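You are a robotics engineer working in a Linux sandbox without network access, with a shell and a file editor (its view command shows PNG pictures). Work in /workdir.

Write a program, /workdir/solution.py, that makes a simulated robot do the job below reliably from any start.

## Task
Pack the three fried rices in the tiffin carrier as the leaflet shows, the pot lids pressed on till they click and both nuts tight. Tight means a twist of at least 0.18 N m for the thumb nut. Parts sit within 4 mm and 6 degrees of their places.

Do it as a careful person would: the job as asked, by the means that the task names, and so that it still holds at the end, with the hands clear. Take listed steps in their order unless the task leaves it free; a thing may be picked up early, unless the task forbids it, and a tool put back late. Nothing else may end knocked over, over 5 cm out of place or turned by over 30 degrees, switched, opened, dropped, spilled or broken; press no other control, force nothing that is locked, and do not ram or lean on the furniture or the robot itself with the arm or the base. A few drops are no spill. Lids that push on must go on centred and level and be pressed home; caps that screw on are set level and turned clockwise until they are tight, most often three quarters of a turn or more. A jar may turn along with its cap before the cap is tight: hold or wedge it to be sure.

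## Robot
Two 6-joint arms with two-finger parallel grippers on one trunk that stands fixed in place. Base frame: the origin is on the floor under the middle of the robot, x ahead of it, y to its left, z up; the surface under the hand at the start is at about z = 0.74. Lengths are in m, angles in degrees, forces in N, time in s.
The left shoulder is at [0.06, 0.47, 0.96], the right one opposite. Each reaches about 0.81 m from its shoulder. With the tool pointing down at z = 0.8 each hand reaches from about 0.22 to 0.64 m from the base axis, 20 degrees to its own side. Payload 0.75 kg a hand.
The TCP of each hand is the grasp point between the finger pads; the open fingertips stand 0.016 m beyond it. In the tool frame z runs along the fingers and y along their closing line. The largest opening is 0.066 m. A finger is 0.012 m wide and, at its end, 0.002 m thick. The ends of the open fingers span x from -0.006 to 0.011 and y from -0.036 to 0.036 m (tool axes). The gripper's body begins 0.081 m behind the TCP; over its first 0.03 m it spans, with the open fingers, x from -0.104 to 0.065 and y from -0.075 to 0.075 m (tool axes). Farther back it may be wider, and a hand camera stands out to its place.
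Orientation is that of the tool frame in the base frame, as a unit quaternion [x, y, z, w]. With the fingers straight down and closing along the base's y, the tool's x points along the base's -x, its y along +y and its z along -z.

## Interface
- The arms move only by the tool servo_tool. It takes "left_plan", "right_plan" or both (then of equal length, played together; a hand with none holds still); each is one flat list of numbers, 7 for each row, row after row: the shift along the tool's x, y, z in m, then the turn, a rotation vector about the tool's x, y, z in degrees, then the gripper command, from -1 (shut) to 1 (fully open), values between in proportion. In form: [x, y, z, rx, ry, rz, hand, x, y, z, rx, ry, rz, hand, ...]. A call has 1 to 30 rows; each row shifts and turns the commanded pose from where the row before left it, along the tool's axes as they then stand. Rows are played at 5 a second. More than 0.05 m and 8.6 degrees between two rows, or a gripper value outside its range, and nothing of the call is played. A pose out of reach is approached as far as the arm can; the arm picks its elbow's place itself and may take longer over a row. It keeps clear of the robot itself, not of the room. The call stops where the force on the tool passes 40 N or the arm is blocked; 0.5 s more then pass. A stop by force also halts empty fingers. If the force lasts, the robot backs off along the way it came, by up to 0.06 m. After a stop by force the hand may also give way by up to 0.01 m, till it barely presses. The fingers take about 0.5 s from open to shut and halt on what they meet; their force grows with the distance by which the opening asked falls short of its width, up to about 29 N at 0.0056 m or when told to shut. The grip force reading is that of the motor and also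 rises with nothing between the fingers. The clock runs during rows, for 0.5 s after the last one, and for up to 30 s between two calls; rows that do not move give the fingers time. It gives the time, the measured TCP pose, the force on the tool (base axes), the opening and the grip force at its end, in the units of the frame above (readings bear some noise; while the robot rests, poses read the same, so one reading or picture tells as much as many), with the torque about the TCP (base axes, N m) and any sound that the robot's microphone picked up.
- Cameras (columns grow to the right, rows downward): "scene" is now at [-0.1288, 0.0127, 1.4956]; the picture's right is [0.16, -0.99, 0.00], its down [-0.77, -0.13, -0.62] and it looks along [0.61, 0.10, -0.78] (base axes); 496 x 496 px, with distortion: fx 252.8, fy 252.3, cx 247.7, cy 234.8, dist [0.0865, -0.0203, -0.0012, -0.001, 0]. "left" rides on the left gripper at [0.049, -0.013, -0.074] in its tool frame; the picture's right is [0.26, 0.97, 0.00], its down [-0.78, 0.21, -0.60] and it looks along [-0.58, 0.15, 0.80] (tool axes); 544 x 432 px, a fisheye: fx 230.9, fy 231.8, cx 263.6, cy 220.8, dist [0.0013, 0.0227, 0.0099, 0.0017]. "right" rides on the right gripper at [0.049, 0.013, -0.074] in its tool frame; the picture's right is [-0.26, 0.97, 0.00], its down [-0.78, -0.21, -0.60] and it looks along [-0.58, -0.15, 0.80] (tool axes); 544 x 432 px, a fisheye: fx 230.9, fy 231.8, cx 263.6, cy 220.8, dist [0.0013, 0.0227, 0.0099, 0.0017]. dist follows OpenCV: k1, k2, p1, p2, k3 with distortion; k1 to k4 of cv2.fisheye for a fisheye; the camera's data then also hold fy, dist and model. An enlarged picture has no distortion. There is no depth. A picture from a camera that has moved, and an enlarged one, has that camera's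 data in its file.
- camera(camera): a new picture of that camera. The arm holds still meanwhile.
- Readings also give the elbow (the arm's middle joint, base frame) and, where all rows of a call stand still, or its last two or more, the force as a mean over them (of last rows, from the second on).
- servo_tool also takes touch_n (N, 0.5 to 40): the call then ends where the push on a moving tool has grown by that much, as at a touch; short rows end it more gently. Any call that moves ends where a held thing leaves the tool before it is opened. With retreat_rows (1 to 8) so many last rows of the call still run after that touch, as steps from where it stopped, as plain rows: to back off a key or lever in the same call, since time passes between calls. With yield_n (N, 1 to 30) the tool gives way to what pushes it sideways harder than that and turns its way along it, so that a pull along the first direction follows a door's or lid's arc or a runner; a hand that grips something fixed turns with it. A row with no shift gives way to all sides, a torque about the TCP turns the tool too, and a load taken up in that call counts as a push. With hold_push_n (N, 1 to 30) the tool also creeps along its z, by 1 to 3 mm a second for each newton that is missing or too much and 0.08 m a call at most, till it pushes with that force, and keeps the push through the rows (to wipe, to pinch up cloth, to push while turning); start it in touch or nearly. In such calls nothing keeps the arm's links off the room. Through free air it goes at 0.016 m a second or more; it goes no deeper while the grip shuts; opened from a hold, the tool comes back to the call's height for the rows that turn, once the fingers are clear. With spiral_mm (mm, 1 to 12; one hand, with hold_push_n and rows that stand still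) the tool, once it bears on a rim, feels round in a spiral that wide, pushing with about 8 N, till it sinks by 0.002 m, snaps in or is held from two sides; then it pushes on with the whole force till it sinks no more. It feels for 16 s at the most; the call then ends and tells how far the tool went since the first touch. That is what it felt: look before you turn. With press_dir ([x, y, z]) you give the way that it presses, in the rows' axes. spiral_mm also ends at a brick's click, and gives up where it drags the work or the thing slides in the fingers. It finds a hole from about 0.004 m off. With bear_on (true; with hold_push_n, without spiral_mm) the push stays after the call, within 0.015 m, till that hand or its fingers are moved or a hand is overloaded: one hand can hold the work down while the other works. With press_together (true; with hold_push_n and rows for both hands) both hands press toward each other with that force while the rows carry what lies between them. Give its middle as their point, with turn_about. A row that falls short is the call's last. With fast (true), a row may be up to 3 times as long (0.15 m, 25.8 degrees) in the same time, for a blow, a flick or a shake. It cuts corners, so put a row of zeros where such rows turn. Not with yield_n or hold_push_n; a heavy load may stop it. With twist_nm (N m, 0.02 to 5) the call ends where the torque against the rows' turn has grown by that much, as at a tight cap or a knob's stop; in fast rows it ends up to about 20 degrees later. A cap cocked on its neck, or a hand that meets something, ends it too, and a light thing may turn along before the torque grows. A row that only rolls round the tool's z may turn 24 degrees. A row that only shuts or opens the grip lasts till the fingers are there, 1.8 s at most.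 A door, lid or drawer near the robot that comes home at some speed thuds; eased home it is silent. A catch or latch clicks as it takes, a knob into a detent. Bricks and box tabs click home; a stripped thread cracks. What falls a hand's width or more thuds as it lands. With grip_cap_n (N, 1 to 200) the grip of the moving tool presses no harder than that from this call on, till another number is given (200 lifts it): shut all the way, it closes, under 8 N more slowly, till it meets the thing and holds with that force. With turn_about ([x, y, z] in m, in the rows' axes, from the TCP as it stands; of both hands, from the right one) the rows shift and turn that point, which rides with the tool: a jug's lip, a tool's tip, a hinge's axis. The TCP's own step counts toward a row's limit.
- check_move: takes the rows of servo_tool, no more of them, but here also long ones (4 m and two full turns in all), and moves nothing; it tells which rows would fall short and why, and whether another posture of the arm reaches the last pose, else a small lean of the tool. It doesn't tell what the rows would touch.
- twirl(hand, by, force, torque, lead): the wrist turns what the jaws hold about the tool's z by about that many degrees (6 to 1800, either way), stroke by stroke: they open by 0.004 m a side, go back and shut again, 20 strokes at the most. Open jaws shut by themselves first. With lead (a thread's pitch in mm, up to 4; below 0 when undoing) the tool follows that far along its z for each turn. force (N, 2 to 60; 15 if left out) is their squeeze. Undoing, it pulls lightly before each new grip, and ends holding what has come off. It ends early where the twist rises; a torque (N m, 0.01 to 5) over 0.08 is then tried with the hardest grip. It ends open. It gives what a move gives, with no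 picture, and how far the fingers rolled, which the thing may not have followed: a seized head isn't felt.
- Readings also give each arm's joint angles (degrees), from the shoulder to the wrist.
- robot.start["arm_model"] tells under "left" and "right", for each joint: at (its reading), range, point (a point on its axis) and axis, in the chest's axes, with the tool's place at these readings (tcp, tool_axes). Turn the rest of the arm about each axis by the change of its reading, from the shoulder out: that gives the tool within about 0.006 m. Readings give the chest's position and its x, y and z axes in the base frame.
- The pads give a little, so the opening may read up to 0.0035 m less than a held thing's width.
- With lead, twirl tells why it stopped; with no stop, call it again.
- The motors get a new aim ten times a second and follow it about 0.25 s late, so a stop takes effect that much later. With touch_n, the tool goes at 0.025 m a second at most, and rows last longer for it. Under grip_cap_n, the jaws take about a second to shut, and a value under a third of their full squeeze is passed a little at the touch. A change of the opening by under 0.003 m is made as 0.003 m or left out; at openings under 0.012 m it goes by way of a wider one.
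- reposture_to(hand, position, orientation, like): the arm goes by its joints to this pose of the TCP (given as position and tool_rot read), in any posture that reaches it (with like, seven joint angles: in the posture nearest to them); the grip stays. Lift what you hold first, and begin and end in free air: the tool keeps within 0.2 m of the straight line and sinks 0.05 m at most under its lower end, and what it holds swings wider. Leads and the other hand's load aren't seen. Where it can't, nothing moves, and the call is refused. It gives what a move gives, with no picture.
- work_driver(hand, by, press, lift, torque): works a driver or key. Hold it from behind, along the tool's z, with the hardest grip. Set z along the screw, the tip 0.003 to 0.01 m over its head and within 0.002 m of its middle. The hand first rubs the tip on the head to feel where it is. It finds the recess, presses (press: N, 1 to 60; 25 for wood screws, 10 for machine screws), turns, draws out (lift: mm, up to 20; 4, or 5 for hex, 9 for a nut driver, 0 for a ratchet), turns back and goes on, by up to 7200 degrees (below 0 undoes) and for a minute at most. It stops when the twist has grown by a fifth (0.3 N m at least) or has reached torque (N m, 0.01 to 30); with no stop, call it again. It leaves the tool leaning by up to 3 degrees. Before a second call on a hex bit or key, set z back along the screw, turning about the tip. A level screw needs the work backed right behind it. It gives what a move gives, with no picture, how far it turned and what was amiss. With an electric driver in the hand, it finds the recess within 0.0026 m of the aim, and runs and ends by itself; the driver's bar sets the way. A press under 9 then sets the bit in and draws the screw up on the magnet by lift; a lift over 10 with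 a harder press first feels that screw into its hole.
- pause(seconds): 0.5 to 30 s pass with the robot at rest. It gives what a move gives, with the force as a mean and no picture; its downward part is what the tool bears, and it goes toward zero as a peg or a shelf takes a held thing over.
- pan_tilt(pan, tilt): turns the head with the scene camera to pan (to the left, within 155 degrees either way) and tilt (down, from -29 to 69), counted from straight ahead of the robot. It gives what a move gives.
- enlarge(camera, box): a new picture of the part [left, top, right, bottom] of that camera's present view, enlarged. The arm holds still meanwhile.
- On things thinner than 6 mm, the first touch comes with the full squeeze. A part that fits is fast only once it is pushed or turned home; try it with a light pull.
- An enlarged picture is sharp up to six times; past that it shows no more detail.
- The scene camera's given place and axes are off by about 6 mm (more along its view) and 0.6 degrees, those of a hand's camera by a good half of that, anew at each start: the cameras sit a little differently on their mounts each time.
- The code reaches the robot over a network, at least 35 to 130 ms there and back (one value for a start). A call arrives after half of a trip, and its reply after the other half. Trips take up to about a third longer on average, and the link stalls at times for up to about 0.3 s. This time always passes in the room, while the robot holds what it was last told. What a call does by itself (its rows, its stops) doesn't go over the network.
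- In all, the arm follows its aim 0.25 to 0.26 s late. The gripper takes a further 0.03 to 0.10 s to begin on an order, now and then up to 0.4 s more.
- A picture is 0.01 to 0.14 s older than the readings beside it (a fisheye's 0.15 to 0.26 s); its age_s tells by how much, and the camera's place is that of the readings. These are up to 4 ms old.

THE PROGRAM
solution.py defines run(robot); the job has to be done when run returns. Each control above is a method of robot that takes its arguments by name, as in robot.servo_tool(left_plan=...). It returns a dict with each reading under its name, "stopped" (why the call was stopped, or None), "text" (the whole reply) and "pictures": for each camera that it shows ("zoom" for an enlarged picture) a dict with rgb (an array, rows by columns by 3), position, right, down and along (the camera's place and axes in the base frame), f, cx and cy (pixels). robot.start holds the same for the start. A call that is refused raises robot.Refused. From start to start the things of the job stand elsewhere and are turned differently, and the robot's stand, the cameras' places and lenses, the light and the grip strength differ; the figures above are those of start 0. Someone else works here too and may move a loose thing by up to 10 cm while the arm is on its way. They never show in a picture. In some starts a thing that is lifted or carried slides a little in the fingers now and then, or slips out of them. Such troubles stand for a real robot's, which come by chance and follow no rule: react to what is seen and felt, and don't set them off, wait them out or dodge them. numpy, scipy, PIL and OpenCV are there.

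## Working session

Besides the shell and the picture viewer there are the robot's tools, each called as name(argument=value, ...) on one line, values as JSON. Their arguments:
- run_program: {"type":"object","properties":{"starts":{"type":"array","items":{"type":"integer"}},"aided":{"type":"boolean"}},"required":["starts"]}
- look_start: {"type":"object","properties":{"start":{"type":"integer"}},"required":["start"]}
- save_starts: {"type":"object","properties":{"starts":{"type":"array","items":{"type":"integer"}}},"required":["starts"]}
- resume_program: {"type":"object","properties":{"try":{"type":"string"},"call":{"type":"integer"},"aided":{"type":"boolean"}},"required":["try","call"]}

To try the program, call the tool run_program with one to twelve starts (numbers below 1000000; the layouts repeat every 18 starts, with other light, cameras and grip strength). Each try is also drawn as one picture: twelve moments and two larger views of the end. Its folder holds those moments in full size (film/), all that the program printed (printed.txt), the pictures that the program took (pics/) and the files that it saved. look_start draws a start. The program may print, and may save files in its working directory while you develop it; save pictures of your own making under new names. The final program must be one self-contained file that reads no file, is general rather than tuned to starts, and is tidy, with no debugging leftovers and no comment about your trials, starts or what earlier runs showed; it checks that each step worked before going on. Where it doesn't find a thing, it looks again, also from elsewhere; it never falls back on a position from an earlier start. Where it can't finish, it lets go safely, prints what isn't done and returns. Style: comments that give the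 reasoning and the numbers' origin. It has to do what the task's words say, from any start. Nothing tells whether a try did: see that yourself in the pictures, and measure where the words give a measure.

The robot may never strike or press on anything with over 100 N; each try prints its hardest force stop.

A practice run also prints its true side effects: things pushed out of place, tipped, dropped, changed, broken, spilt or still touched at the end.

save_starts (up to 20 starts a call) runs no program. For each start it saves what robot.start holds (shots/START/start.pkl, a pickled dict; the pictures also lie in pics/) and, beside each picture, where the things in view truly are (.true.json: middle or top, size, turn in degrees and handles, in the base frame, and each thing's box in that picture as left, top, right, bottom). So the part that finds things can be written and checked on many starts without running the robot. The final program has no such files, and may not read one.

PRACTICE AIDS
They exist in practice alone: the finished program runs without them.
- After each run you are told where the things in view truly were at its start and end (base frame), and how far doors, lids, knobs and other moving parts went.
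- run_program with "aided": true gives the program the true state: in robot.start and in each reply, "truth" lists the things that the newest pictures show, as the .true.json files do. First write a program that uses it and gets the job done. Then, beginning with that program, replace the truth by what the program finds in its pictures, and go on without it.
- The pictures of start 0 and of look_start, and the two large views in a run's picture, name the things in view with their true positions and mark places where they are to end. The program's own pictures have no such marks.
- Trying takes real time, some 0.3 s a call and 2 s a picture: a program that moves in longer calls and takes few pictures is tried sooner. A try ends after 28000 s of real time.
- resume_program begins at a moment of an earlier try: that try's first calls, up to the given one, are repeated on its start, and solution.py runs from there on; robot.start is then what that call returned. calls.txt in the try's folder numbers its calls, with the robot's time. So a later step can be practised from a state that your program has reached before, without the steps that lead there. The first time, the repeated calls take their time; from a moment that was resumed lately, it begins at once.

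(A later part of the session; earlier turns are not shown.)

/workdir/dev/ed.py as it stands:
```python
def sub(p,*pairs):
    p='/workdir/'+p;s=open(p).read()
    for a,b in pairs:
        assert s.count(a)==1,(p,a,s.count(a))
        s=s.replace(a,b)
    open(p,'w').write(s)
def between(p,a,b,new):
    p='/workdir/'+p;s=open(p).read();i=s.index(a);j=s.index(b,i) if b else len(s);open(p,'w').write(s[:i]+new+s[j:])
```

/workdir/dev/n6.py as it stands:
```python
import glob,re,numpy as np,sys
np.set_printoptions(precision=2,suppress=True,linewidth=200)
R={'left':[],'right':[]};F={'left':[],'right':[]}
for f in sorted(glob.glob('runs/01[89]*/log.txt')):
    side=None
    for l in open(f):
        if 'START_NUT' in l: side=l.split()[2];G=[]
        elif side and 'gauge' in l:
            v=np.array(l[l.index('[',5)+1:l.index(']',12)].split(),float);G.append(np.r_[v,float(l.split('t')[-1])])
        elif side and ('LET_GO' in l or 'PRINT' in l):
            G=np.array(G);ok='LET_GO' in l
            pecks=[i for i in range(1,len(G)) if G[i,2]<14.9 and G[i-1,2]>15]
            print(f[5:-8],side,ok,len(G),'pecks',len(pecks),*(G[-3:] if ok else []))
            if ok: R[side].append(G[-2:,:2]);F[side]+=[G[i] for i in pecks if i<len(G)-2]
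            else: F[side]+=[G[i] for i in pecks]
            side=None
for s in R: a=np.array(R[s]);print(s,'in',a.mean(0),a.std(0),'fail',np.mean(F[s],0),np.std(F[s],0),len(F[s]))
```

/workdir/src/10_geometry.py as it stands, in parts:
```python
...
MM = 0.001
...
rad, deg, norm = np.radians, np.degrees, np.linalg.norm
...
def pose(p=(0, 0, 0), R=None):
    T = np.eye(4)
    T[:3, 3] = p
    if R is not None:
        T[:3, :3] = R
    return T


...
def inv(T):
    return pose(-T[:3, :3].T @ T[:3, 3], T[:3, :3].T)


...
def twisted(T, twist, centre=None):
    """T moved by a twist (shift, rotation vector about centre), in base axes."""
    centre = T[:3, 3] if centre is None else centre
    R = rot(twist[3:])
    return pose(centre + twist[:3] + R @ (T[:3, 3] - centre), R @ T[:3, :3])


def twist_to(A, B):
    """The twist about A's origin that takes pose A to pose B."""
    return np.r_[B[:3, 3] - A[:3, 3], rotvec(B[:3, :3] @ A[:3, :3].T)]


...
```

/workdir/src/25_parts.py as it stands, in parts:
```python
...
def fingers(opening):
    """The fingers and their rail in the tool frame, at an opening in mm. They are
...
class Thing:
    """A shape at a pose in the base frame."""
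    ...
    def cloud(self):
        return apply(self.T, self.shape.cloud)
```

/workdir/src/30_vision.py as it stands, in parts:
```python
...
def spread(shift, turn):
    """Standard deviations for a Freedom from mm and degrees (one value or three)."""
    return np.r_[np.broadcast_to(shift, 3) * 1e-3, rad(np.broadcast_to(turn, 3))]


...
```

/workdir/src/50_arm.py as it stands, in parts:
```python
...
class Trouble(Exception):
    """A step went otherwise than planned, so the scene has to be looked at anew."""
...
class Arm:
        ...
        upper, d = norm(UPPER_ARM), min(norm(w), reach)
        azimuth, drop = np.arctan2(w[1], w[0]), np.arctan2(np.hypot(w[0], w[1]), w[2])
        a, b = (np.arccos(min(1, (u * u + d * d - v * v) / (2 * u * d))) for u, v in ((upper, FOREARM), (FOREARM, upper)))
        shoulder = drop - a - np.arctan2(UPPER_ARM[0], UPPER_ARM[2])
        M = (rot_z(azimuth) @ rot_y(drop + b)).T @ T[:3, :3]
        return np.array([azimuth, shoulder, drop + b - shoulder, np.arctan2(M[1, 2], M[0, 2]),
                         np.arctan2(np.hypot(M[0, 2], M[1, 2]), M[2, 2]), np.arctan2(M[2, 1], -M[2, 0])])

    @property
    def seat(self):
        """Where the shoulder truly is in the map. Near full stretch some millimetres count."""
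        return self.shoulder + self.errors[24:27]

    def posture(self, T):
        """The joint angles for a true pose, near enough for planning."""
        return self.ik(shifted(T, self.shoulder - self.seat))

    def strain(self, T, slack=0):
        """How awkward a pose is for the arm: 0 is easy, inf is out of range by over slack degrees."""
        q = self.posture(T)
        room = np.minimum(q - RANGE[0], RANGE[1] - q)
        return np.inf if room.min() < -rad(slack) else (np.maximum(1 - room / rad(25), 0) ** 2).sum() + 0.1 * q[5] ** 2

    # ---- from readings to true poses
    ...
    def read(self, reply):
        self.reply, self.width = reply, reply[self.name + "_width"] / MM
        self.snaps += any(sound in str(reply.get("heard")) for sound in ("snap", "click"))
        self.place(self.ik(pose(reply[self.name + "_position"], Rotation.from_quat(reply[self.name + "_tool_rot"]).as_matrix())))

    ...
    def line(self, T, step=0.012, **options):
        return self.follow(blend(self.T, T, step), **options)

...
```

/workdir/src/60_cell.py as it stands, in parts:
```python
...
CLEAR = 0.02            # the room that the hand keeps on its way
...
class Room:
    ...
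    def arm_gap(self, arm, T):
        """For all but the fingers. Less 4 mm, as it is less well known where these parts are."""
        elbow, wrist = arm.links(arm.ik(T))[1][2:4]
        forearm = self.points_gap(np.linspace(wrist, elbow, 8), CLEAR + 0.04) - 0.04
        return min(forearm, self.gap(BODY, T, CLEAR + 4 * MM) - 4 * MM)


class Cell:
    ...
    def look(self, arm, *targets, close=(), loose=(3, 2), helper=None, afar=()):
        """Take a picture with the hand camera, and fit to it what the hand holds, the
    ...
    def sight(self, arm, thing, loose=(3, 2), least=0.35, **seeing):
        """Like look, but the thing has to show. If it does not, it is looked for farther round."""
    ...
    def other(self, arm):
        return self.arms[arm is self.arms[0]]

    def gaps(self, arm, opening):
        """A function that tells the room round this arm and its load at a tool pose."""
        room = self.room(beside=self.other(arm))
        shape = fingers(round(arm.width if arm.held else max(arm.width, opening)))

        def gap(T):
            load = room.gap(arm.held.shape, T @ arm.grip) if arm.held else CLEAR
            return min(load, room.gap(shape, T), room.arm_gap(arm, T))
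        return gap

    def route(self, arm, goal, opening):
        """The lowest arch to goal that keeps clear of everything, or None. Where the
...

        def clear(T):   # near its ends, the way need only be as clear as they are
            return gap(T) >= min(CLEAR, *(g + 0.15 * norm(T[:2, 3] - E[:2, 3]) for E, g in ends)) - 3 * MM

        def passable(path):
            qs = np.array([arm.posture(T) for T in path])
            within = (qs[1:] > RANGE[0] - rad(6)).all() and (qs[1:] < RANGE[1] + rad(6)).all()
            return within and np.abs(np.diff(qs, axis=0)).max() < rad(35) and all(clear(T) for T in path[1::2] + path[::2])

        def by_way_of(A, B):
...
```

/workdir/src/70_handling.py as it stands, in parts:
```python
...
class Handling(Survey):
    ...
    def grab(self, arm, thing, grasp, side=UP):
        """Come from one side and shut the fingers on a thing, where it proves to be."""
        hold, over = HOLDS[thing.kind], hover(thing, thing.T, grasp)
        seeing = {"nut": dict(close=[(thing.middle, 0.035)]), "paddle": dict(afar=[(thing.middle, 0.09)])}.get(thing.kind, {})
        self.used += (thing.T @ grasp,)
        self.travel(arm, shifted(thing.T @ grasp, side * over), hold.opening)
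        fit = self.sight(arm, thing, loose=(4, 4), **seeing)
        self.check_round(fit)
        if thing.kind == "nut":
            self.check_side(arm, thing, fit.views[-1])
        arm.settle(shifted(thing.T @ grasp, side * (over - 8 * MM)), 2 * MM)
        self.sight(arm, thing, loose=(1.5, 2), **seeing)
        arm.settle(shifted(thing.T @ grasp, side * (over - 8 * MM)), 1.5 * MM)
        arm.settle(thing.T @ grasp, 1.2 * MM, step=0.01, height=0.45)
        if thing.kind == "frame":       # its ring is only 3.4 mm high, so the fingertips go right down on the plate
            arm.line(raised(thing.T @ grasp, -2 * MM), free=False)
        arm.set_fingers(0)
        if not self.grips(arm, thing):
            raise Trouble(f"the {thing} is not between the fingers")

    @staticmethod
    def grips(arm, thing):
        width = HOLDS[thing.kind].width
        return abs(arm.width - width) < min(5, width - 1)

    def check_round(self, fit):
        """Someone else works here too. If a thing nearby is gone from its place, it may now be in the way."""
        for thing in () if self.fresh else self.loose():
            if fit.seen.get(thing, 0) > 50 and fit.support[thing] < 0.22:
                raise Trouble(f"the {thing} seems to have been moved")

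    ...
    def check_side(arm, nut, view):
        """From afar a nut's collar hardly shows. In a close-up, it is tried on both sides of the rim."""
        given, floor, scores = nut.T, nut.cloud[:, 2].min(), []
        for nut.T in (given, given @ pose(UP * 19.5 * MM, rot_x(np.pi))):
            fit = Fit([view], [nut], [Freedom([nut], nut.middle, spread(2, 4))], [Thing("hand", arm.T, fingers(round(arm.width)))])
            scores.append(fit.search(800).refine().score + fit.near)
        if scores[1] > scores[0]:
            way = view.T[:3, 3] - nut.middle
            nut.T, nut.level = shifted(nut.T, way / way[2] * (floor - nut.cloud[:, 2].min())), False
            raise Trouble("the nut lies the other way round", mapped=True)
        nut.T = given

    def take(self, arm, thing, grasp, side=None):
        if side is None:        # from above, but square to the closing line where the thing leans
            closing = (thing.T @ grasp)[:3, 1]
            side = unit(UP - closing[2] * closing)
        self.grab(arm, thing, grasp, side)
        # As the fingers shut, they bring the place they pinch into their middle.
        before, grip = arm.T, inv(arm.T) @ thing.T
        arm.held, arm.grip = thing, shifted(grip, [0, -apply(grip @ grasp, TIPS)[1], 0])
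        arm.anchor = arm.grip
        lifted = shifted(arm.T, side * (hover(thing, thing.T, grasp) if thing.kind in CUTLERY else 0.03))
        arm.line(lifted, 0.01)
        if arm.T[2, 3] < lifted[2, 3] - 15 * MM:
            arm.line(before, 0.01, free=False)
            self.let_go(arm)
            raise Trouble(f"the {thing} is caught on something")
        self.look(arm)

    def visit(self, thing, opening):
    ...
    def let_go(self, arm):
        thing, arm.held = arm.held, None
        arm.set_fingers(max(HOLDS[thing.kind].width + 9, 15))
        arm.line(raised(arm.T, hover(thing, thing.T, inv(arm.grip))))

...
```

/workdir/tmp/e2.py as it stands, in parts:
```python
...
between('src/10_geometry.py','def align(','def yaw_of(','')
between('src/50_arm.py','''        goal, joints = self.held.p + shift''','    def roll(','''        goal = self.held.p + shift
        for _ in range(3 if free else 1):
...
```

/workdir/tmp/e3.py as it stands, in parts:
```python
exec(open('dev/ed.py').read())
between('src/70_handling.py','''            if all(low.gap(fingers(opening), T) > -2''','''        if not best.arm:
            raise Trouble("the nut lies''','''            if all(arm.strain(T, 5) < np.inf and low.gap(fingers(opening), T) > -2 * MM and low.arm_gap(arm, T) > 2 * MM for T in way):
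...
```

```bash
cd /workdir && cat src/10_geometry.py src/30_vision.py; cat dev/h.py
```

```text
# ---------------------------------------------------------------- geometry
MM = 0.001
UP = np.array([0.0, 0.0, 1.0])
rad, deg, norm = np.radians, np.degrees, np.linalg.norm


def rot_x(a):
    c, s = np.cos(a), np.sin(a)
    return np.array([[1, 0, 0], [0, c, -s], [0, s, c]])


def rot_y(a):
    c, s = np.cos(a), np.sin(a)
    return np.array([[c, 0, s], [0, 1, 0], [-s, 0, c]])


def rot_z(a):
    c, s = np.cos(a), np.sin(a)
    return np.array([[c, -s, 0], [s, c, 0], [0, 0, 1]])


def rot(vector):
    """Rotation matrix of a rotation vector."""
    return cv2.Rodrigues(np.array(vector, float))[0]


def rotvec(R):
    return Rotation.from_matrix(R).as_rotvec()


def pose(p=(0, 0, 0), R=None):
    T = np.eye(4)
    T[:3, 3] = p
    if R is not None:
        T[:3, :3] = R
    return T


def at(x, y, z):
    """A pose without a turn, from mm."""
    return pose(np.array([x, y, z]) * MM)


def inv(T):
    return pose(-T[:3, :3].T @ T[:3, 3], T[:3, :3].T)


def apply(T, points):
    return np.asarray(points, float) @ T[:3, :3].T + T[:3, 3]


def shifted(T, shift):
    return pose(T[:3, 3] + shift, T[:3, :3])


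def twisted(T, twist, centre=None):
    """T moved by a twist (shift, rotation vector about centre), in base axes."""
    centre = T[:3, 3] if centre is None else centre
    R = rot(twist[3:])
    return pose(centre + twist[:3] + R @ (T[:3, 3] - centre), R @ T[:3, :3])


def twist_to(A, B):
    """The twist about A's origin that takes pose A to pose B."""
    return np.r_[B[:3, 3] - A[:3, 3], rotvec(B[:3, :3] @ A[:3, :3].T)]


def unit(v):
    v = np.asarray(v, float)
    return v / np.maximum(norm(v, axis=-1, keepdims=True), 1e-12)


def cross(a, b):
    """np.cross without its overhead."""
    return np.stack([a[..., 1] * b[..., 2] - a[..., 2] * b[..., 1],
                     a[..., 2] * b[..., 0] - a[..., 0] * b[..., 2],
                     a[..., 0] * b[..., 1] - a[..., 1] * b[..., 0]], -1)


def yaw_of(T):
    return np.arctan2(T[1, 0] - T[0, 1], T[0, 0] + T[1, 1])


def tilt_of(T):
    return np.arccos(np.clip(T[2, 2], -1, 1))


def wrap(a, period=2 * np.pi):
    return (a + period / 2) % period - period / 2


def heading(a):
    return np.array([np.cos(a), np.sin(a), 0.0])


def raised(T, height):
    return shifted(T, UP * height)


def blend(A, B, step, turn=rad(6)):
    """Poses on the straight way from A to B, without A, at most step and turn apart."""
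    twist = twist_to(A, B)
    n = int(max(norm(twist[:3]) / step, norm(twist[3:]) / turn)) + 1
    return [twisted(A, twist * k / n) for k in range(1, n + 1)]
# ---------------------------------------------------------------- pictures
# Changes are taken relative to the brightness, so that an edge's strength does not
# depend on the light. Colour counts more than brightness, which shadows change too.
TONE = np.array([[0.33, 1.1, 0.45], [0.34, -1.1, 0.45], [0.33, 0, -0.9]], np.float32)
EDGE = 0.03             # relative change per pixel that counts as half an edge
PIXEL_ORIGIN = 0.5      # the cameras' data count from the corner of the first pixel, arrays from its middle


class View:
    """A picture with its camera. T is the camera's pose: right, down, along, place."""

    def __init__(self, picture, T=None):
        self.rgb = np.asarray(picture["rgb"])
        self.height, self.width = self.rgb.shape[:2]
        self.f = np.array([picture["f"], picture.get("fy", picture["f"])])
        self.centre = np.array([picture["cx"], picture["cy"]]) - PIXEL_ORIGIN
        self.model, self.dist = picture.get("model"), picture.get("dist")
        axes = np.column_stack([picture[k] for k in ("right", "down", "along")])
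        self.T = pose(picture["position"], Rotation.from_matrix(axes).as_matrix()) if T is None else T
        self.smooth = cv2.GaussianBlur(self.rgb.astype(np.float32), (0, 0), 0.8) + 14
        self.screens = []       # things that block this view alone
        self._maps = {}

    def project(self, points):
        c = (points - self.T[:3, 3]) @ self.T[:3, :3]
        if self.model == "fisheye":
            rho = np.maximum(np.hypot(c[..., 0], c[..., 1]), 1e-9)
            a = np.arctan2(rho, c[..., 2])
            k, b = self.dist, np.minimum(a, 1.5) ** 2
            xy = c[..., :2] * (a * (1 + b * (k[0] + b * (k[1] + b * (k[2] + b * k[3])))) / rho)[..., None]
        else:
            xy = c[..., :2] / np.maximum(c[..., 2:], 1e-4)
            if self.dist is not None:
                k1, k2, p1, p2, _ = self.dist
                x, y = xy[..., 0], xy[..., 1]
                b = np.minimum(x * x + y * y, 3.0)
                g = 1 + b * (k1 + b * k2)
                xy = np.stack([x * g + 2 * p1 * x * y + p2 * (b + 2 * x * x),
                               y * g + 2 * p2 * x * y + p1 * (b + 2 * y * y)], -1)
        return xy * self.f + self.centre

    def shows(self, uv, margin=3):
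        ok = ((uv >= margin) & (uv <= np.array([self.width, self.height]) - 1 - margin)).all(-1)
        if self.model == "fisheye":     # the lens draws a circle of 272 px radius
            ok &= norm(uv - self.centre, axis=-1) < 266 - margin
        return ok

    def edge_maps(self, reach):
        """Edge strength (0..255) for 8 directions of the normal, spread over an odd reach of pixels."""
        if not self._maps:
            along = across = total = np.float32(0)
            for weights in TONE.T:
                tone = cv2.transform(cv2.log(self.smooth), weights[None])
                gx, gy = (cv2.Sobel(tone, -1, *d, scale=1 / 8) for d in ((1, 0), (0, 1)))
                along, across, total = along + gx * gx - gy * gy, across + 2 * gx * gy, total + gx * gx + gy * gy
            along, across, total = (cv2.GaussianBlur(m, (0, 0), 1.0) for m in (along, across, total + EDGE ** 2))
            shares = (cv2.addWeighted(along, np.cos(a), across, np.sin(a), 0) / total for a in np.arange(8) * np.pi / 4)
            self._maps[1] = np.array([cv2.convertScaleAbs(share.clip(0) ** 2, alpha=255) for share in shares])
        if reach not in self._maps:
            square = np.ones((reach, reach), np.uint8)
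            self._maps[reach] = np.array([cv2.blur(cv2.dilate(m, square), square.shape) for m in self._maps[1]])
        return self._maps[reach]


def edge_way(normals):
    """Which of the edge maps belongs to each normal."""
    return np.rint(np.arctan2(normals[:, 1], normals[:, 0]) * 8 / np.pi).astype(int) % 8


def sample(image, uv):
    """Bilinear samples of an image at pixel places of shape (n, m, 2)."""
    return cv2.remap(image, uv.astype(np.float32), None, cv2.INTER_LINEAR, borderMode=cv2.BORDER_REPLICATE)


class Freedom:
    """Things and views that may move together about centre, with covariance cov
    (shift in m, turn in rad, base axes)."""

    def __init__(self, members, centre, cov):
        self.members, self.centre = list(members), np.array(centre, float)
        values, vectors = np.linalg.eigh(np.diag(np.square(cov)) if np.ndim(cov) == 1 else cov)
        keep = values > 1e-14
        self.root = vectors[:, keep] * np.sqrt(values[keep])
        self.cov = self.root @ self.root.T


def spread(shift, turn):
    """Standard deviations for a Freedom from mm and degrees (one value or three)."""
    return np.r_[np.broadcast_to(shift, 3) * 1e-3, rad(np.broadcast_to(turn, 3))]


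class Fit:
    """Moves things and cameras till the things' edges lie on the pictures' edges.

    The unknowns x are the Freedoms' twists in units of their standard deviations.
    """

    def __init__(self, views, things, freedoms, blockers=(), gap=4.0):
        self.views, self.things, self.freedoms, self.gap = views, list(things), freedoms, gap
        self.blockers = [b for b in blockers if b not in self.things]
        self.start = {m: m.T for f in freedoms for m in f.members}
        self.cuts = np.cumsum([0] + [f.root.shape[1] for f in freedoms])
        self.x = np.zeros(self.cuts[-1])
        self.support, self.seen, self.score, self.near = {}, {}, 0.0, 0.0

    def move_to(self, x):
        self.x = x
        for member, T in self.start.items():
            for i, f in reversed(list(enumerate(self.freedoms))):
                if member in f.members:
                    T = twisted(T, f.root @ x[self.cuts[i]:self.cuts[i + 1]], f.centre)
            member.T = T

    def share(self, things):
        """The support of some things taken together."""
        return sum(self.support[t] * self.seen[t] for t in things) / max(sum(self.seen[t] for t in things), 1)

    def pick(self, gap, margin=3):
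        """Choose edge points that each view can see, about gap pixels apart."""
        self.picked = []
        for view in self.views:
            eye, parts = view.T[:3, 3], []
            for k, thing in enumerate(self.things):
                if not any((thing in f.members) != (view in f.members) for f in self.freedoms) and self.freedoms:
                    continue
                P, D = thing.shape.edges(apply(inv(thing.T), eye))
                W = apply(thing.T, P)
                uv = view.project(W)
                run = norm(view.project(W + D @ thing.T[:3, :3].T * thing.shape.step) - uv, axis=1)
                ok = view.shows(uv, margin)
                total = np.cumsum(np.minimum(run / gap, 1) * ok)
                keep = np.flatnonzero(np.diff(np.floor(total), prepend=0) > 0)
                parts.append((np.full(len(keep), k), P[keep], D[keep], W[keep]))
            if not parts:
                continue
            owner, P, D, W = (np.concatenate(a) for a in zip(*parts))
            free = np.ones(len(W), bool)
            for thing in self.things + self.blockers + view.screens:
                back = inv(thing.T)
                slack = 0.0003 if thing in self.things else -0.001
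                free &= ~thing.shape.hides(apply(back, W), apply(back, eye), slack)
            if free.any():
                self.picked.append((view, owner[free], P[free], D[free]))

    def linearise(self):
        """For each view: pixels, normals, and how the pixels move with x."""
        poses = np.array([t.T for t in self.things])
        for view, owner, P, D in self.picked:
            R = poses[owner, :3, :3]
            W = np.einsum("nij,nj->ni", R, P) + poses[owner, :3, 3]
            uv = view.project(W)
            G = np.stack([(view.project(W + e) - uv) / 1e-5 for e in np.eye(3) * 1e-5], -1)
            along = unit(np.einsum("nij,nj->ni", G, np.einsum("nij,nj->ni", R, D)))
            J = np.zeros((len(W), 2, len(self.x)))
            for i, f in enumerate(self.freedoms):
                sign = np.array([t in f.members for t in self.things], float)[owner] - (view in f.members)
                if sign.any():
                    full = np.concatenate([G, cross((W - f.centre)[:, None], G)], -1)
                    J[:, :, self.cuts[i]:self.cuts[i + 1]] = full @ f.root * sign[:, None, None]
            yield view, owner, uv, np.c_[-along[:, 1], along[:, 0]], J

    def search(self, tries=1500, points=350):
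        """Coarse stage: random poses drawn from the prior, scored on spread edge
        maps, then drawn again closer and closer round the best ones."""
        self.pick(self.gap, margin=-20)
        data = list(self.linearise())
        if not data:
            return self
        rng = np.random.default_rng(0)
        skip = max(1, sum(len(d[2]) for d in data) // points)
        data = [(v, uv[::skip], edge_way(n[::skip]), J[::skip]) for v, _, uv, n, J in data]
        J = np.concatenate([d[3] for d in data]).reshape(-1, len(self.x))
        power, modes = np.linalg.eigh(J.T @ J * 2 / len(J))
        pixels = np.sqrt(np.maximum(power, 1e-9))     # mean pixel travel per sigma of each mode
        count = 255 * len(J) / 2
        best, radius = np.zeros((1, len(self.x))), pixels.max()
        while True:
            reach = int(np.clip(radius / 2.5, 1, 9)) | 1
            steps = rng.standard_normal((tries, len(self.x))) * np.minimum(radius / pixels, 1.2) @ modes.T
            X = best[np.arange(tries) % len(best)] + steps
            X[:len(best)] = best
            score = -0.004 * ((X + self.x) ** 2).sum(1)
            for view, uv, way, J in data:
                at = (X.astype(np.float32) @ J.reshape(-1, len(self.x)).T.astype(np.float32)
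                      + (uv.ravel() + 0.5).astype(np.float32)).astype(np.int32)
                u, v = at[:, 0::2].clip(0, view.width - 1), at[:, 1::2].clip(0, view.height - 1)
                score += view.edge_maps(reach).ravel()[(way * view.height + v) * view.width + u].sum(1) / count
            best = X[np.argsort(-score)[:max(4, int(min(radius, 10) * 4))]]
            if radius < 1.0:
                break
            radius *= 0.5
            tries = max(400, tries * 2 // 3)
        self.move_to(self.x + best[0])
        return self

    def refine(self, widths=(3.0, 1.5, 0.8)):
        """Fine stage: pull each point onto an edge along its normal, by weights
        that narrow from round to round (widths in pixels)."""
        information = np.eye(len(self.x))
        for turn, width in enumerate(widths):
            if turn in (0, len(widths) - 1):
                self.pick(self.gap)
            data = list(self.linearise())
            if not data:
                self.support = {t: 0.0 for t in self.things}
                self.seen = {t: 0 for t in self.things}
                return self
            found = [edge_peaks(view, uv, n, int(2.5 * width) + 3) for view, _, uv, n, _ in data]
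            place, strength = (np.concatenate(a) for a in zip(*found))
            A = np.concatenate([np.einsum("ni,nij->nj", n, J) for _, _, _, n, J in data])
            owner = np.concatenate([d[1] for d in data])
            # Neighbouring points err alike, so a thing's points count as 40 at most.
            share = np.minimum(1, 40 / np.bincount(owner).clip(1))[owner] ** 0.75
            dx = np.zeros(len(self.x))
            for w in (width, width * 0.8, width * 0.6, width * 0.6):
                w = max(w, 0.6)
                like = strength * np.exp(-0.5 * ((place - (A @ dx)[:, None]) / w) ** 2)
                total = like.sum(1)
                weight = total / (total + 0.15) * share / 0.5 ** 2
                target = (like * place).sum(1) / (total + 1e-9)
                information = np.eye(len(self.x)) + A.T @ (A * weight[:, None])
                dx = np.linalg.solve(information, A.T @ (weight * target) - self.x)
            self.move_to(self.x + dx)
        miss = place - (A @ dx)[:, None]
        self.hit = (strength * np.exp(-0.5 * miss ** 2)).max(1)
        self.near = (strength * np.exp(-0.5 * (miss / 2.5) ** 2)).max(1).mean()
        self.normals = np.concatenate([d[3] for d in data])
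        self.seen = {t: int((owner == k).sum()) for k, t in enumerate(self.things)}
        self.support = {t: self.hit[owner == k].sum() / max(self.seen[t], 1) for k, t in enumerate(self.things)}
        self.score = self.hit.mean()
        self.cov = np.linalg.inv(information)
        for i, f in enumerate(self.freedoms):
            part = slice(self.cuts[i], self.cuts[i + 1])
            f.cov = f.root @ self.cov[part, part] @ f.root.T
        return self


def edge_peaks(view, uv, normals, reach):
    """The three strongest edges within reach pixels along each normal:
    their offsets and strengths (0..1)."""
    steps = np.arange(-reach - 2, reach + 3)
    line = uv[:, None] + normals[:, None] * steps[:, None]
    side = 1.5 * np.c_[normals[:, 1], -normals[:, 0]][:, None]
    left, middle, right = (sample(view.smooth, line + s * side) for s in (-1, 0, 1))
    profile = (left + middle + right) / 3
    level = profile[:, :-4] + profile[:, 4:]
    rise = profile[:, 2:] - profile[:, :-2]
    a, b, c, skew = (np.sqrt((((d / level) @ TONE) ** 2).sum(2)) for d in
                     (rise[:, :-2], rise[:, 1:-1], rise[:, 2:], (right - left)[:, 2:-2]))
    # skew is large where an edge crosses at an angle.
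    strength = ((b > a) & (b >= c)) * b * b / (b * b + 1.3 * skew ** 2 + EDGE ** 2)
    place = steps[2:-2] + 0.5 * (a - c) / np.minimum(a - 2 * b + c, -1e-9)
    top = np.argsort(-strength, 1)[:, :3]
    return np.take_along_axis(place, top, 1).clip(-reach, reach), np.take_along_axis(strength, top, 1)
# ======== dev harness
import pickle,time,traceback,base64,os,sys
from PIL import Image
np.set_printoptions(precision=1,suppress=True,linewidth=170)
KIND={'tier':'tier','pot':'pot','pot lid':'cap','carrier lid':'lid','carrier handle':'handle','thumb nut':'nut','chopstick':'stick','paddle':'paddle'}
def truth_world(c,truth):
    th=[]
    for t in truth:
        k=KIND.get(t['name']) or KIND.get(t['name'].split()[-1])
        if k:
            T=pose([*t['centre'][:2],.749 if t['tilt']<3 else t['foot_top_z'][0]],rot_z(rad(t['yaw']+90) if k in('tier','handle') else 0))
            th.append(Thing(k,T,colour=t['name'].split()[0] if k in('tier','pot') else None));th[-1].tilt=t['tilt'];th[-1].level=t['tilt']<3 and k not in CUTLERY
    lid=[t for t in th if t.kind=='lid'][0].p
    B=np.array([lid[0]+.1,lid[1]+.165,.749])
    for t in th:
        if t.tilt>3 and t.kind not in CUTLERY:
            d=t.p-B;out=unit([np.sign(d[0]),0,0] if abs(d[0])-.17>abs(d[1])-.41 else [0,np.sign(d[1]),0]);z=t.p[2];m=t.middle
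            t.T=pose(t.p,rot(cross(UP,out)*rad(t.tilt))@t.T[:3,:3]);t.T[:2,3]+=(m-t.middle)[:2];t.T[2,3]+=z-t.cloud[:,2].min()
    c.things=th+[Thing('board',pose(B)),Thing('frame',pose(B+[.04,0,0]))];c.carrier=[c.things[-1]];c.set_board(c.things[-2]);c.missing=[]
LOG=[];NPIC=[0];T0=time.time();OUT=open('log.txt','w',buffering=1);ROBOT=[None];NOW=[0]
_print=print
def say(*a): _print(f'[{NOW[0]:.0f}]',*a,file=OUT)
LUT=(255*(np.arange(256)/255)**.75).astype(np.uint8)
def overlay(fit,name):
    ims=[]
    for v,o,uv,n,J in fit.linearise():
        im=cv2.resize(LUT[v.rgb],None,fx=1.3,fy=1.3,interpolation=cv2.INTER_CUBIC)
        for u in ((uv+.5)*1.3).astype(int):
            if 0<=u[1]<im.shape[0] and 0<=u[0]<im.shape[1]: im[u[1],u[0]]=(0,255,255)
        ims.append(im)
    if ims:
        h=max(i.shape[0] for i in ims);Image.fromarray(np.hstack([np.pad(i,((0,h-i.shape[0]),(0,0),(0,0))) for i in ims])).save(name,quality=90)
def rel(A,B):
    D=inv(A)@B;return f"{D[:3,3]*1e3} {deg(rotvec(D[:3,:3]))}"
_look=Cell.look
def look(self,arm,*targets,**k):
    T1=arm.T;g1=arm.anchor;P=[t.T for t in targets];t0=time.process_time();fit=_look(self,arm,*targets,**k);NPIC[0]+=1
    overlay(fit,f'L{NPIC[0]:03d}.jpg');e=twist_to(T1,arm.T)
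    s=f"L{NPIC[0]} {arm.name[0]} sc{fit.score:.2f} d{e[:3]*1e3}{deg(e[3:])}"
    for t,p in zip(targets,P): s+=f" | {t} {fit.support.get(t,0):.2f}/{fit.seen.get(t,0)} {(t.p-p[:3,3])*1e3} y{deg(wrap(yaw_of(t.T)-yaw_of(p))):.1f} t{deg(tilt_of(t.T)):.1f}"
    if arm.held: s+=f" | held {fit.support.get(arm.held,0):.2f}/{fit.seen.get(arm.held,0)} {rel(g1,arm.grip)}{'' if g1 is arm.anchor else ' SLID'} @{apply(inv(self.carrier[0].T),arm.held.p)*1e3} t{deg(tilt_of(arm.held.T)):.1f}"
    say(s)
    LOG.append(('look',arm.name,arm.q,arm.T,arm.held and arm.held.kind,arm.errors,arm.mount,arm.width,[(t.kind,t.colour,t.T,t is arm.held,fit.support.get(t),fit.seen.get(t)) for t in self.things],NPIC[0]))
    return fit
Cell.look=look
_drive=Arm.drive
def drive(self,qs,free=True,**k):
    r=_drive(self,qs,free,**k);e=twist_to(self.true_pose(qs[-1]),self.T)
    say(f"   m {self.name[0]} n{len(qs)} e{e[:3]*1e3}{deg(e[3:])} F{np.array(self.reply[self.name+'_contact_force'])} w{self.width:.1f}",'' if free else 'touch',r or '')
    return r
Arm.drive=drive
_read=Arm.read
def read(self,reply):
    _read(self,reply);NOW[0]=reply['time']
    if reply.get('heard'): say('   SOUND',reply['heard'])
    if reply.get('stopped'): say('   STOPPED',reply['stopped'])
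Arm.read=read
def traced(cls,*names):
    def wrapf(f,n):
        def g(self,*a,**k):
            say(n.upper(),*[x.name if isinstance(x,Arm) else (x[:3,3]*1e3 if isinstance(x,np.ndarray) and x.shape==(4,4) else x) for x in a if not callable(x) and not isinstance(x,(list,Plan))])
            if n=='grab': say('   q',deg(a[0].ik(a[1].T@a[2])).round(),'lean',deg(tilt_of(-a[2])).round())
            return f(self,*a,**k)
        return g
    for n in names: setattr(cls,n,wrapf(getattr(cls,n),n))
traced(Job,'grab','set_aside','drag','fetch','insert','lower','let_go','check_seated','put_down','watch','start_nut','screw_down')
_gauge=Job.gauge
def gauge(self,arm,helper,seat):
    r=_gauge(self,arm,helper,seat);say('   gauge',r,f't{deg(tilt_of(arm.held.T)):.1f}');return r
Job.gauge=gauge
traced(Job,'visit','free_hands','put_back','lose','turn_up')
def scene_zoom(c,centre,r,name):
    v=View(c.robot.camera(camera='scene')['pictures']['scene']);z=c.close_up('scene',v,np.array(centre),r)
    if z is not None: Image.fromarray((255*(z.rgb/255.)**.7).astype(np.uint8)).save(name)
STOP=99;NSTEP=[0];NPANO=[0];TROUBLES=[]
def print(*a):
    say('PRINT',*a);TROUBLES.append(' '.join(map(str,a)))
    if len(TROUBLES)>4 and len(set(TROUBLES[-5:]))==1 and (' no ' in TROUBLES[-1] or 'reach' in TROUBLES[-1].split(':')[-1]): raise KeyError('dev stop')
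_pano=Survey.panorama
def panorama(self,*a):
    v=_pano(self,*a);NPANO[0]+=1;self.last_pano=v
    pickle.dump(dict(rgb=v.rgb.round().astype(np.uint8),f=v.f[0],cx=v.centre[0]+PIXEL_ORIGIN,cy=v.centre[1]+PIXEL_ORIGIN,**dict(zip(("right","down","along","position"),v.T[:3].T)),
        things=[(t.kind,t.colour,t.T,t.level,t in self.carrier) for t in self.things]),open(f'pano{NPANO[0]}.pkl','wb'))
    return v
Survey.panorama=panorama
_find=Finder.find
def find(self,thing,others,rests):
    r=_find(self,thing,others,rests)
    if r>0: say(f'   find {thing} {r:.2f} {thing.p*1e3} y{deg(yaw_of(thing.T)):.0f} t{deg(tilt_of(thing.T)):.0f}')
    return r
Finder.find=find
_survey=Survey.survey
def survey(self,*a):
    say('SURVEY',*a);t0=time.process_time()
    try: _survey(self,*a)
    finally:
        say(f'   cpu {time.process_time()-t0:.0f} missing',self.missing)
        if self.things and self.last_pano: f=Fit([self.last_pano],self.things,[]);f.pick(4);overlay(f,f'P{NPANO[0]}.jpg');self.last_pano=None
Survey.survey=survey
_attempt=Job.attempt
def attempt(self,name,step):
    if NSTEP[0]>STOP: return True
    pickle.dump(LOG,open('log.pkl','wb'));say('STEP',NSTEP[0],name);NSTEP[0]+=1;ROBOT[0]=self
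    return _attempt(self,name,step)
Job.attempt=attempt
_tighten=Job.tighten
def tighten(arm):
    tw=[];_roll=arm.roll
    def roll(*a,**k):
        r=_roll(*a,**k);tw.append(round(arm.twist,2));return r
    arm.roll=roll;r=_tighten(arm);del arm.roll;say('TIGHTEN',r,tw);return r
Job.tighten=staticmethod(tighten)
_run=run
def run(robot):
    try: _run(robot);scene_zoom(ROBOT[0],ROBOT[0].frame.p+.1*UP,.17,'end.jpg')
    except Exception: say(traceback.format_exc()[-1500:]);_print(traceback.format_exc()[-150:])
    pickle.dump(LOG,open('log.pkl','wb'));_print(len(TROUBLES)-1,'troubles;',TROUBLES[-1][:40] if TROUBLES else '','; real',round(time.time()-T0),'cpu',round(time.process_time()),'MB',__import__('resource').getrusage(0).ru_maxrss//1024)
```

```bash
cd /workdir && cp -r src old/src_ctx12 && cat > /tmp/e1.py <<'EOF'
exec(open('dev/ed.py').read())
sub('src/60_cell.py',
('''        """A function that tells the room round this arm and its load at a tool pose."""
        room = self.room(beside=self.other(arm))
        shape = fingers(round(arm.width if arm.held else max(arm.width, opening)))

        def gap(T):
            load = room.gap(arm.held.shape, T @ arm.grip) if arm.held else CLEAR
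            return min(load, room.gap(shape, T), room.arm_gap(arm, T))
        return gap
''','''        """A function that tells the room round this arm and its load at a tool pose.
        Empty fingers count both as they stand and as they will, at the new opening."""
        room = self.room(beside=self.other(arm))
        shapes = [fingers(width) for width in {round(arm.width), round(arm.width if arm.held else opening)}]

        def gap(T):
            load = room.gap(arm.held.shape, T @ arm.grip) if arm.held else CLEAR
            return min(load, room.arm_gap(arm, T), *(room.gap(shape, T) for shape in shapes))
        return gap
'''),
('''        def clear(T):   # near its ends, the way need only be as clear as they are
            return gap(T) >= min(CLEAR, *(g + 0.15 * norm(T[:2, 3] - E[:2, 3]) for E, g in ends)) - 3 * MM
''','''        def clear(T, wanted=CLEAR):     # near its ends, the way need only be as clear as they are
            return gap(T) >= min(wanted, *(g + 0.15 * norm(T[:2, 3] - E[:2, 3]) for E, g in ends)) - 3 * MM
'''),
('''            return within and np.abs(np.diff(qs, axis=0)).max() < rad(35) and all(clear(T) for T in path[1::2] + path[::2])
''','''            midway = (twisted(A, twist_to(A, B) / 2) for A, B in zip(path, path[1:]))   # a stick would fit between two poses
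            return (within and np.abs(np.diff(qs, axis=0)).max() < rad(35)
                    and all(clear(T) for T in path[1::2] + path[::2]) and all(clear(T, CLEAR / 2) for T in midway))
'''))
sub('src/70_handling.py',
('''        fit = self.sight(arm, thing, loose=(4, 4), **seeing)
''','''        fit = self.sight(arm, thing, loose=(4, 4), least=0.25 if thing.kind == "nut" else 0.35, **seeing)
'''),
('''    @staticmethod
    def check_side(arm, nut, view):
''','''    def check_side(self, arm, nut, view):
'''),
('''        given, floor, scores = nut.T, nut.cloud[:, 2].min(), []
''','''        given, floor, scores = nut.T, nut.cloud[:, 2].min(), []
        around = self.things + [Thing("hand", arm.T, fingers(round(arm.width)))]
'''),
('''spread(2, 4))], [Thing("hand", arm.T, fingers(round(arm.width)))])
''','''spread(2, 4))], around)
'''),
('''        before, grip = arm.T, inv(arm.T) @ thing.T
''','''        before, place, grip = arm.T, thing.T, inv(arm.T) @ thing.T
'''),
('''        arm.line(lifted, 0.01)
        if arm.T[2, 3] < lifted[2, 3] - 15 * MM:
            arm.line(before, 0.01, free=False)
            self.let_go(arm)
            raise Trouble(f"the {thing} is caught on something")
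        self.look(arm)
''','''        for _ in range(3):      # the soft arm may also stay behind under the mere weight
            arm.line(lifted, 0.01)
            if arm.T[2, 3] > lifted[2, 3] - 15 * MM:
                return self.look(arm)
            if arm.pull > 12:
                break
        arm.line(before, 0.01, free=False)
        thing.T = place
        self.let_go(arm)
        raise Trouble(f"the {thing} is caught on something")
'''))
sub('src/50_arm.py',
('''    @property
    def twist(self):
''','''    @property
    def pull(self):
        """The force (N) with which the work holds the hand down."""
        return -self.reply[self.name + "_contact_force"][2]

    @property
    def twist(self):
'''))
EOF
python /tmp/e1.py; grep -h -B8 "caught" runs/019_*/log.txt | cut -c1-150 | head -60; grep -l "caught" runs/*/log.txt
```

```text
[129] L10 l sc0.75 d[-2.4  0.4 -3.8][-0.  -0.2 -0.1] | lid 0.81/254 [-0.4  0.6  0.4] y-0.1 t0.2
[131]    m l n1 e[-0.4  0.4 -3.9][ 0.4  0.  -0.1] F[ 0.8 -1.5 -1.2] w40.2  
[131] L11 l sc0.74 d[0.1 0.4 0.3][ 0. -0.  0.] | lid 0.80/260 [-0.   0.1  0.1] y0.0 t0.2
[133]    m l n2 e[-0.3  0.2 -0.8][0.1 0.2 0.1] F[ 1.7 -4.6  1.2] w40.2  
[136]    m l n4 e[ -1.8   5.  -17.3][ 1.7  0.5 -0.1] F[ 3.8 -5.5 -3.7] w20.7  
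[138]    m l n2 e[ 1.1 -1.8 10.7][-0.8 -0.4 -0. ] F[-1.6  1.6 -1. ] w20.7 touch 
[138] LET_GO left
[141]    m l n3 e[-0.4  1.1  2.6][-0.   0.   0.3] F[ 1.   0.8 -1.6] w29.6  
[141] PRINT bringing the frame within reach: the lid is caught on something
--
[165]    m l n1 e[ 1.4  0.9 -0.7][ 0.2 -0.1  0.2] F[-2.6  3.   1.6] w40.0  
[165] L13 l sc0.76 d[ 0.5 -0.4  0.1][-0.  -0.1 -0.1] | lid 0.88/253 [0.  0.  0.1] y-0.0 t0.1
[167]    m l n1 e[ 0.3 -0.2 -1.1][ 0.1 -0.1  0.1] F[-0.4  0.2  0.6] w40.0  
[168]    m l n2 e[-0.1 -0.1 -1.2][ 0.5 -0.   0.1] F[-4.1  5.4  1.1] w40.0  
[172]    m l n4 e[ -5.    5.8 -26. ][ 1.8  1.4 -0.1] F[ 3.  -4.4 -4. ] w20.5  
[173]    m l n1 e[ 2.1 -3.2 11.3][-0.7 -0.6 -0.1] F[-1.7  4.1 -0.9] w20.5 touch 
[173] LET_GO left
[176]    m l n3 e[0.9 0.3 2.9][-0.   0.   0.2] F[-2.1  3.5 -3.1] w29.5  
[176] PRINT bringing the frame within reach: the lid is caught on something
--
[207]    m l n1 e[-1.   0.4 -3.1][0.2 0.1 0. ] F[ 1.2 -3.4  1.3] w39.4  
[207] L15 l sc0.75 d[-0.5 -0.2 -0.4][-0.1 -0.1 -0.1] | lid 0.85/245 [ 0.5  0.1 -8. ] y-1.0 t0.7
[209]    m l n1 e[-0.7  1.  -1.8][ 0.2  0.  -0.1] F[-3.1  5.8  0. ] w39.4  
[211]    m l n2 e[-0.4  0.7 -0.1][ 0.  -0.1 -0. ] F[ 2.6 -4.7  1.5] w39.4  
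[214]    m l n3 e[ -2.    4.  -17.6][1.4 0.9 0.3] F[-0.9 -0.3 -3.3] w20.5  
[216]    m l n2 e[ 1.9 -2.9 10. ][-1.  -0.6 -0.1] F[ 3.5 -7.  -0.7] w20.5 touch 
[216] LET_GO left
[220]    m l n3 e[ 0.3 -0.6 -1.4][ 0.  -0.2  0.2] F[  7.3 -11.3  -2.2] w29.5  
[220] PRINT bringing the frame within reach: the lid is caught on something
runs/019_start180/log.txt
runs/019_start195/log.txt
```

```bash
cd /workdir && python dev/n6.py | cut -c1-170 | tail -50
```

```text
018_start73 left True 13 pecks 2 [-0.1  0.5 17.2  1. ] [-0.1  0.4 10.5  2. ] [0.6 0.9 6.1 0.3]
018_start73 right True 9 pecks 2 [-0.1 -0.7 15.5  0.4] [-0.2 -0.3  8.1  0.8] [-0.5 -0.5  9.7  1.4]
019_start180 left True 25 pecks 6 [-0.4 -0.7 14.9  1.5] [-0.3 -0.8 11.1  1.5] [-1.5 -0.6  9.1  2.9]
019_start180 right True 35 pecks 9 [-0.8  1.3 18.   2.7] [-0.2 -0.5 12.   3.4] [-0.  -0.2 10.2  2.9]
019_start182 left True 14 pecks 2 [ 0.2 -0.1 17.   2.3] [-0.  -1.2 11.6  3. ] [-0.3 -0.1  5.8  2.3]
019_start182 right True 13 pecks 2 [-0.2 -0.2 17.3  0.7] [-0.7 -0.4  9.9  1.1] [-0.7 -0.5  9.3  1.2]
019_start183 left True 14 pecks 3 [-0.9 -0.3 18.3  0.7] [-0.9 -1.1 10.9  1.1] [-0.8 -0.1  5.9  1.7]
019_start183 right True 7 pecks 1 [-0.3 -0.1 18.2  1.6] [-0.2 -0.3 10.8  2.3] [-0.2  0.2  9.4  2.3]
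019_start185 left True 9 pecks 1 [-0.1  1.  14.4  1.6] [-1.4 -0.7 11.5  1.1] [-0.4 -0.2  6.   1.7]
019_start186 left True 14 pecks 3 [-0.5  0.2 17.9  1. ] [-0.7 -0.6 10.1  1.7] [-0.6 -0.4  5.7  1.7]
019_start186 right True 5 pecks 1 [ 0.1 -0.2 16.1  2.2] [-0.1 -1.3  7.7  3.9] [-0.  -1.1  7.8  3.7]
019_start189 left True 9 pecks 3 [ 0.7 -0.2 14.6  0.9] [-0.3  0.7 12.1  1.8] [1.6 1.8 5.  1.2]
019_start189 right False 49 pecks 11
019_start189 right True 17 pecks 5 [-0.2  0.6 17.5  0.9] [-0.4  0.3 10.4  1.6] [-0.4  0.7  8.4  0.8]
019_start190 left True 27 pecks 7 [ 0.1  0.6 18.6  1. ] [ 0.2  0.1 12.2  1.6] [0.5 0.4 9.3 1.1]
019_start190 right True 38 pecks 7 [-0.6  0.7 17.3  2.3] [-0.7  0.8 12.3  2.3] [-0.3  1.8  6.7  1.4]
019_start192 left True 17 pecks 4 [-0.7 -0.  17.8  2. ] [-0.2 -1.  11.3  2.8] [-0.2 -1.8  6.1  1.9]
019_start192 right True 34 pecks 8 [-1.   0.7 15.6  2.6] [-0.3 -0.1  6.6  2.4] [-0.1 -0.1  6.6  2.1]
019_start194 left True 17 pecks 3 [ 1.   0.5 18.4  3. ] [ 0.3 -0.1  9.8  2.7] [ 0.1 -0.3  6.   1.9]
019_start194 right True 14 pecks 3 [-0.3  0.  15.9  2.2] [ 0.2 -1.3  7.5  2.8] [ 0.  -0.9  7.8  2.6]
019_start195 left False 43 pecks 10
019_start195 left True 19 pecks 3 [-0.6  0.3 16.8  1.9] [-0.7 -1.6  8.1  1.7] [-1.3 -1.9  6.8  1.5]
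019_start195 right True 21 pecks 5 [-0.8 -0.3 17.9  1.8] [-0.5 -0.4 10.3  2.7] [-0.5 -0.3  7.2  2.8]
019_start196 left False 54 pecks 14
019_start196 left True 16 pecks 3 [-0.9 -0.2 17.3  1. ] [-0.3 -0.9 11.3  2.5] [-0.8 -1.6  9.6  0.8]
019_start196 right True 8 pecks 1 [-0.4 -0.3 17.2  1.6] [-0.4 -0.4  9.1  2.7] [ 0.7 -1.5  4.9  1.7]
019_start197 left True 17 pecks 3 [-0.9  0.1 17.8  0.9] [-0.7  0.6  9.   1.8] [-0.8  0.1  7.1  1.1]
019_start197 right True 16 pecks 4 [-1.2 -0.4 18.   2.1] [-1.4  0.6  8.7  2.2] [-1.1 -0.1  8.4  2.5]
left in [[-0.39 -0.48]
 [-0.3  -0.29]] [[0.45 0.71]
 [0.81 1.01]] fail [ 0.13 -0.17 13.74  1.59] [0.7  0.85 0.73 0.82] 57
right in [[-0.41 -0.28]
 [-0.26 -0.21]] [[0.38 0.61]
 [0.43 0.83]] fail [ 0.27  0.02 13.74  1.77] [0.8  0.82 0.65 0.95] 47
```

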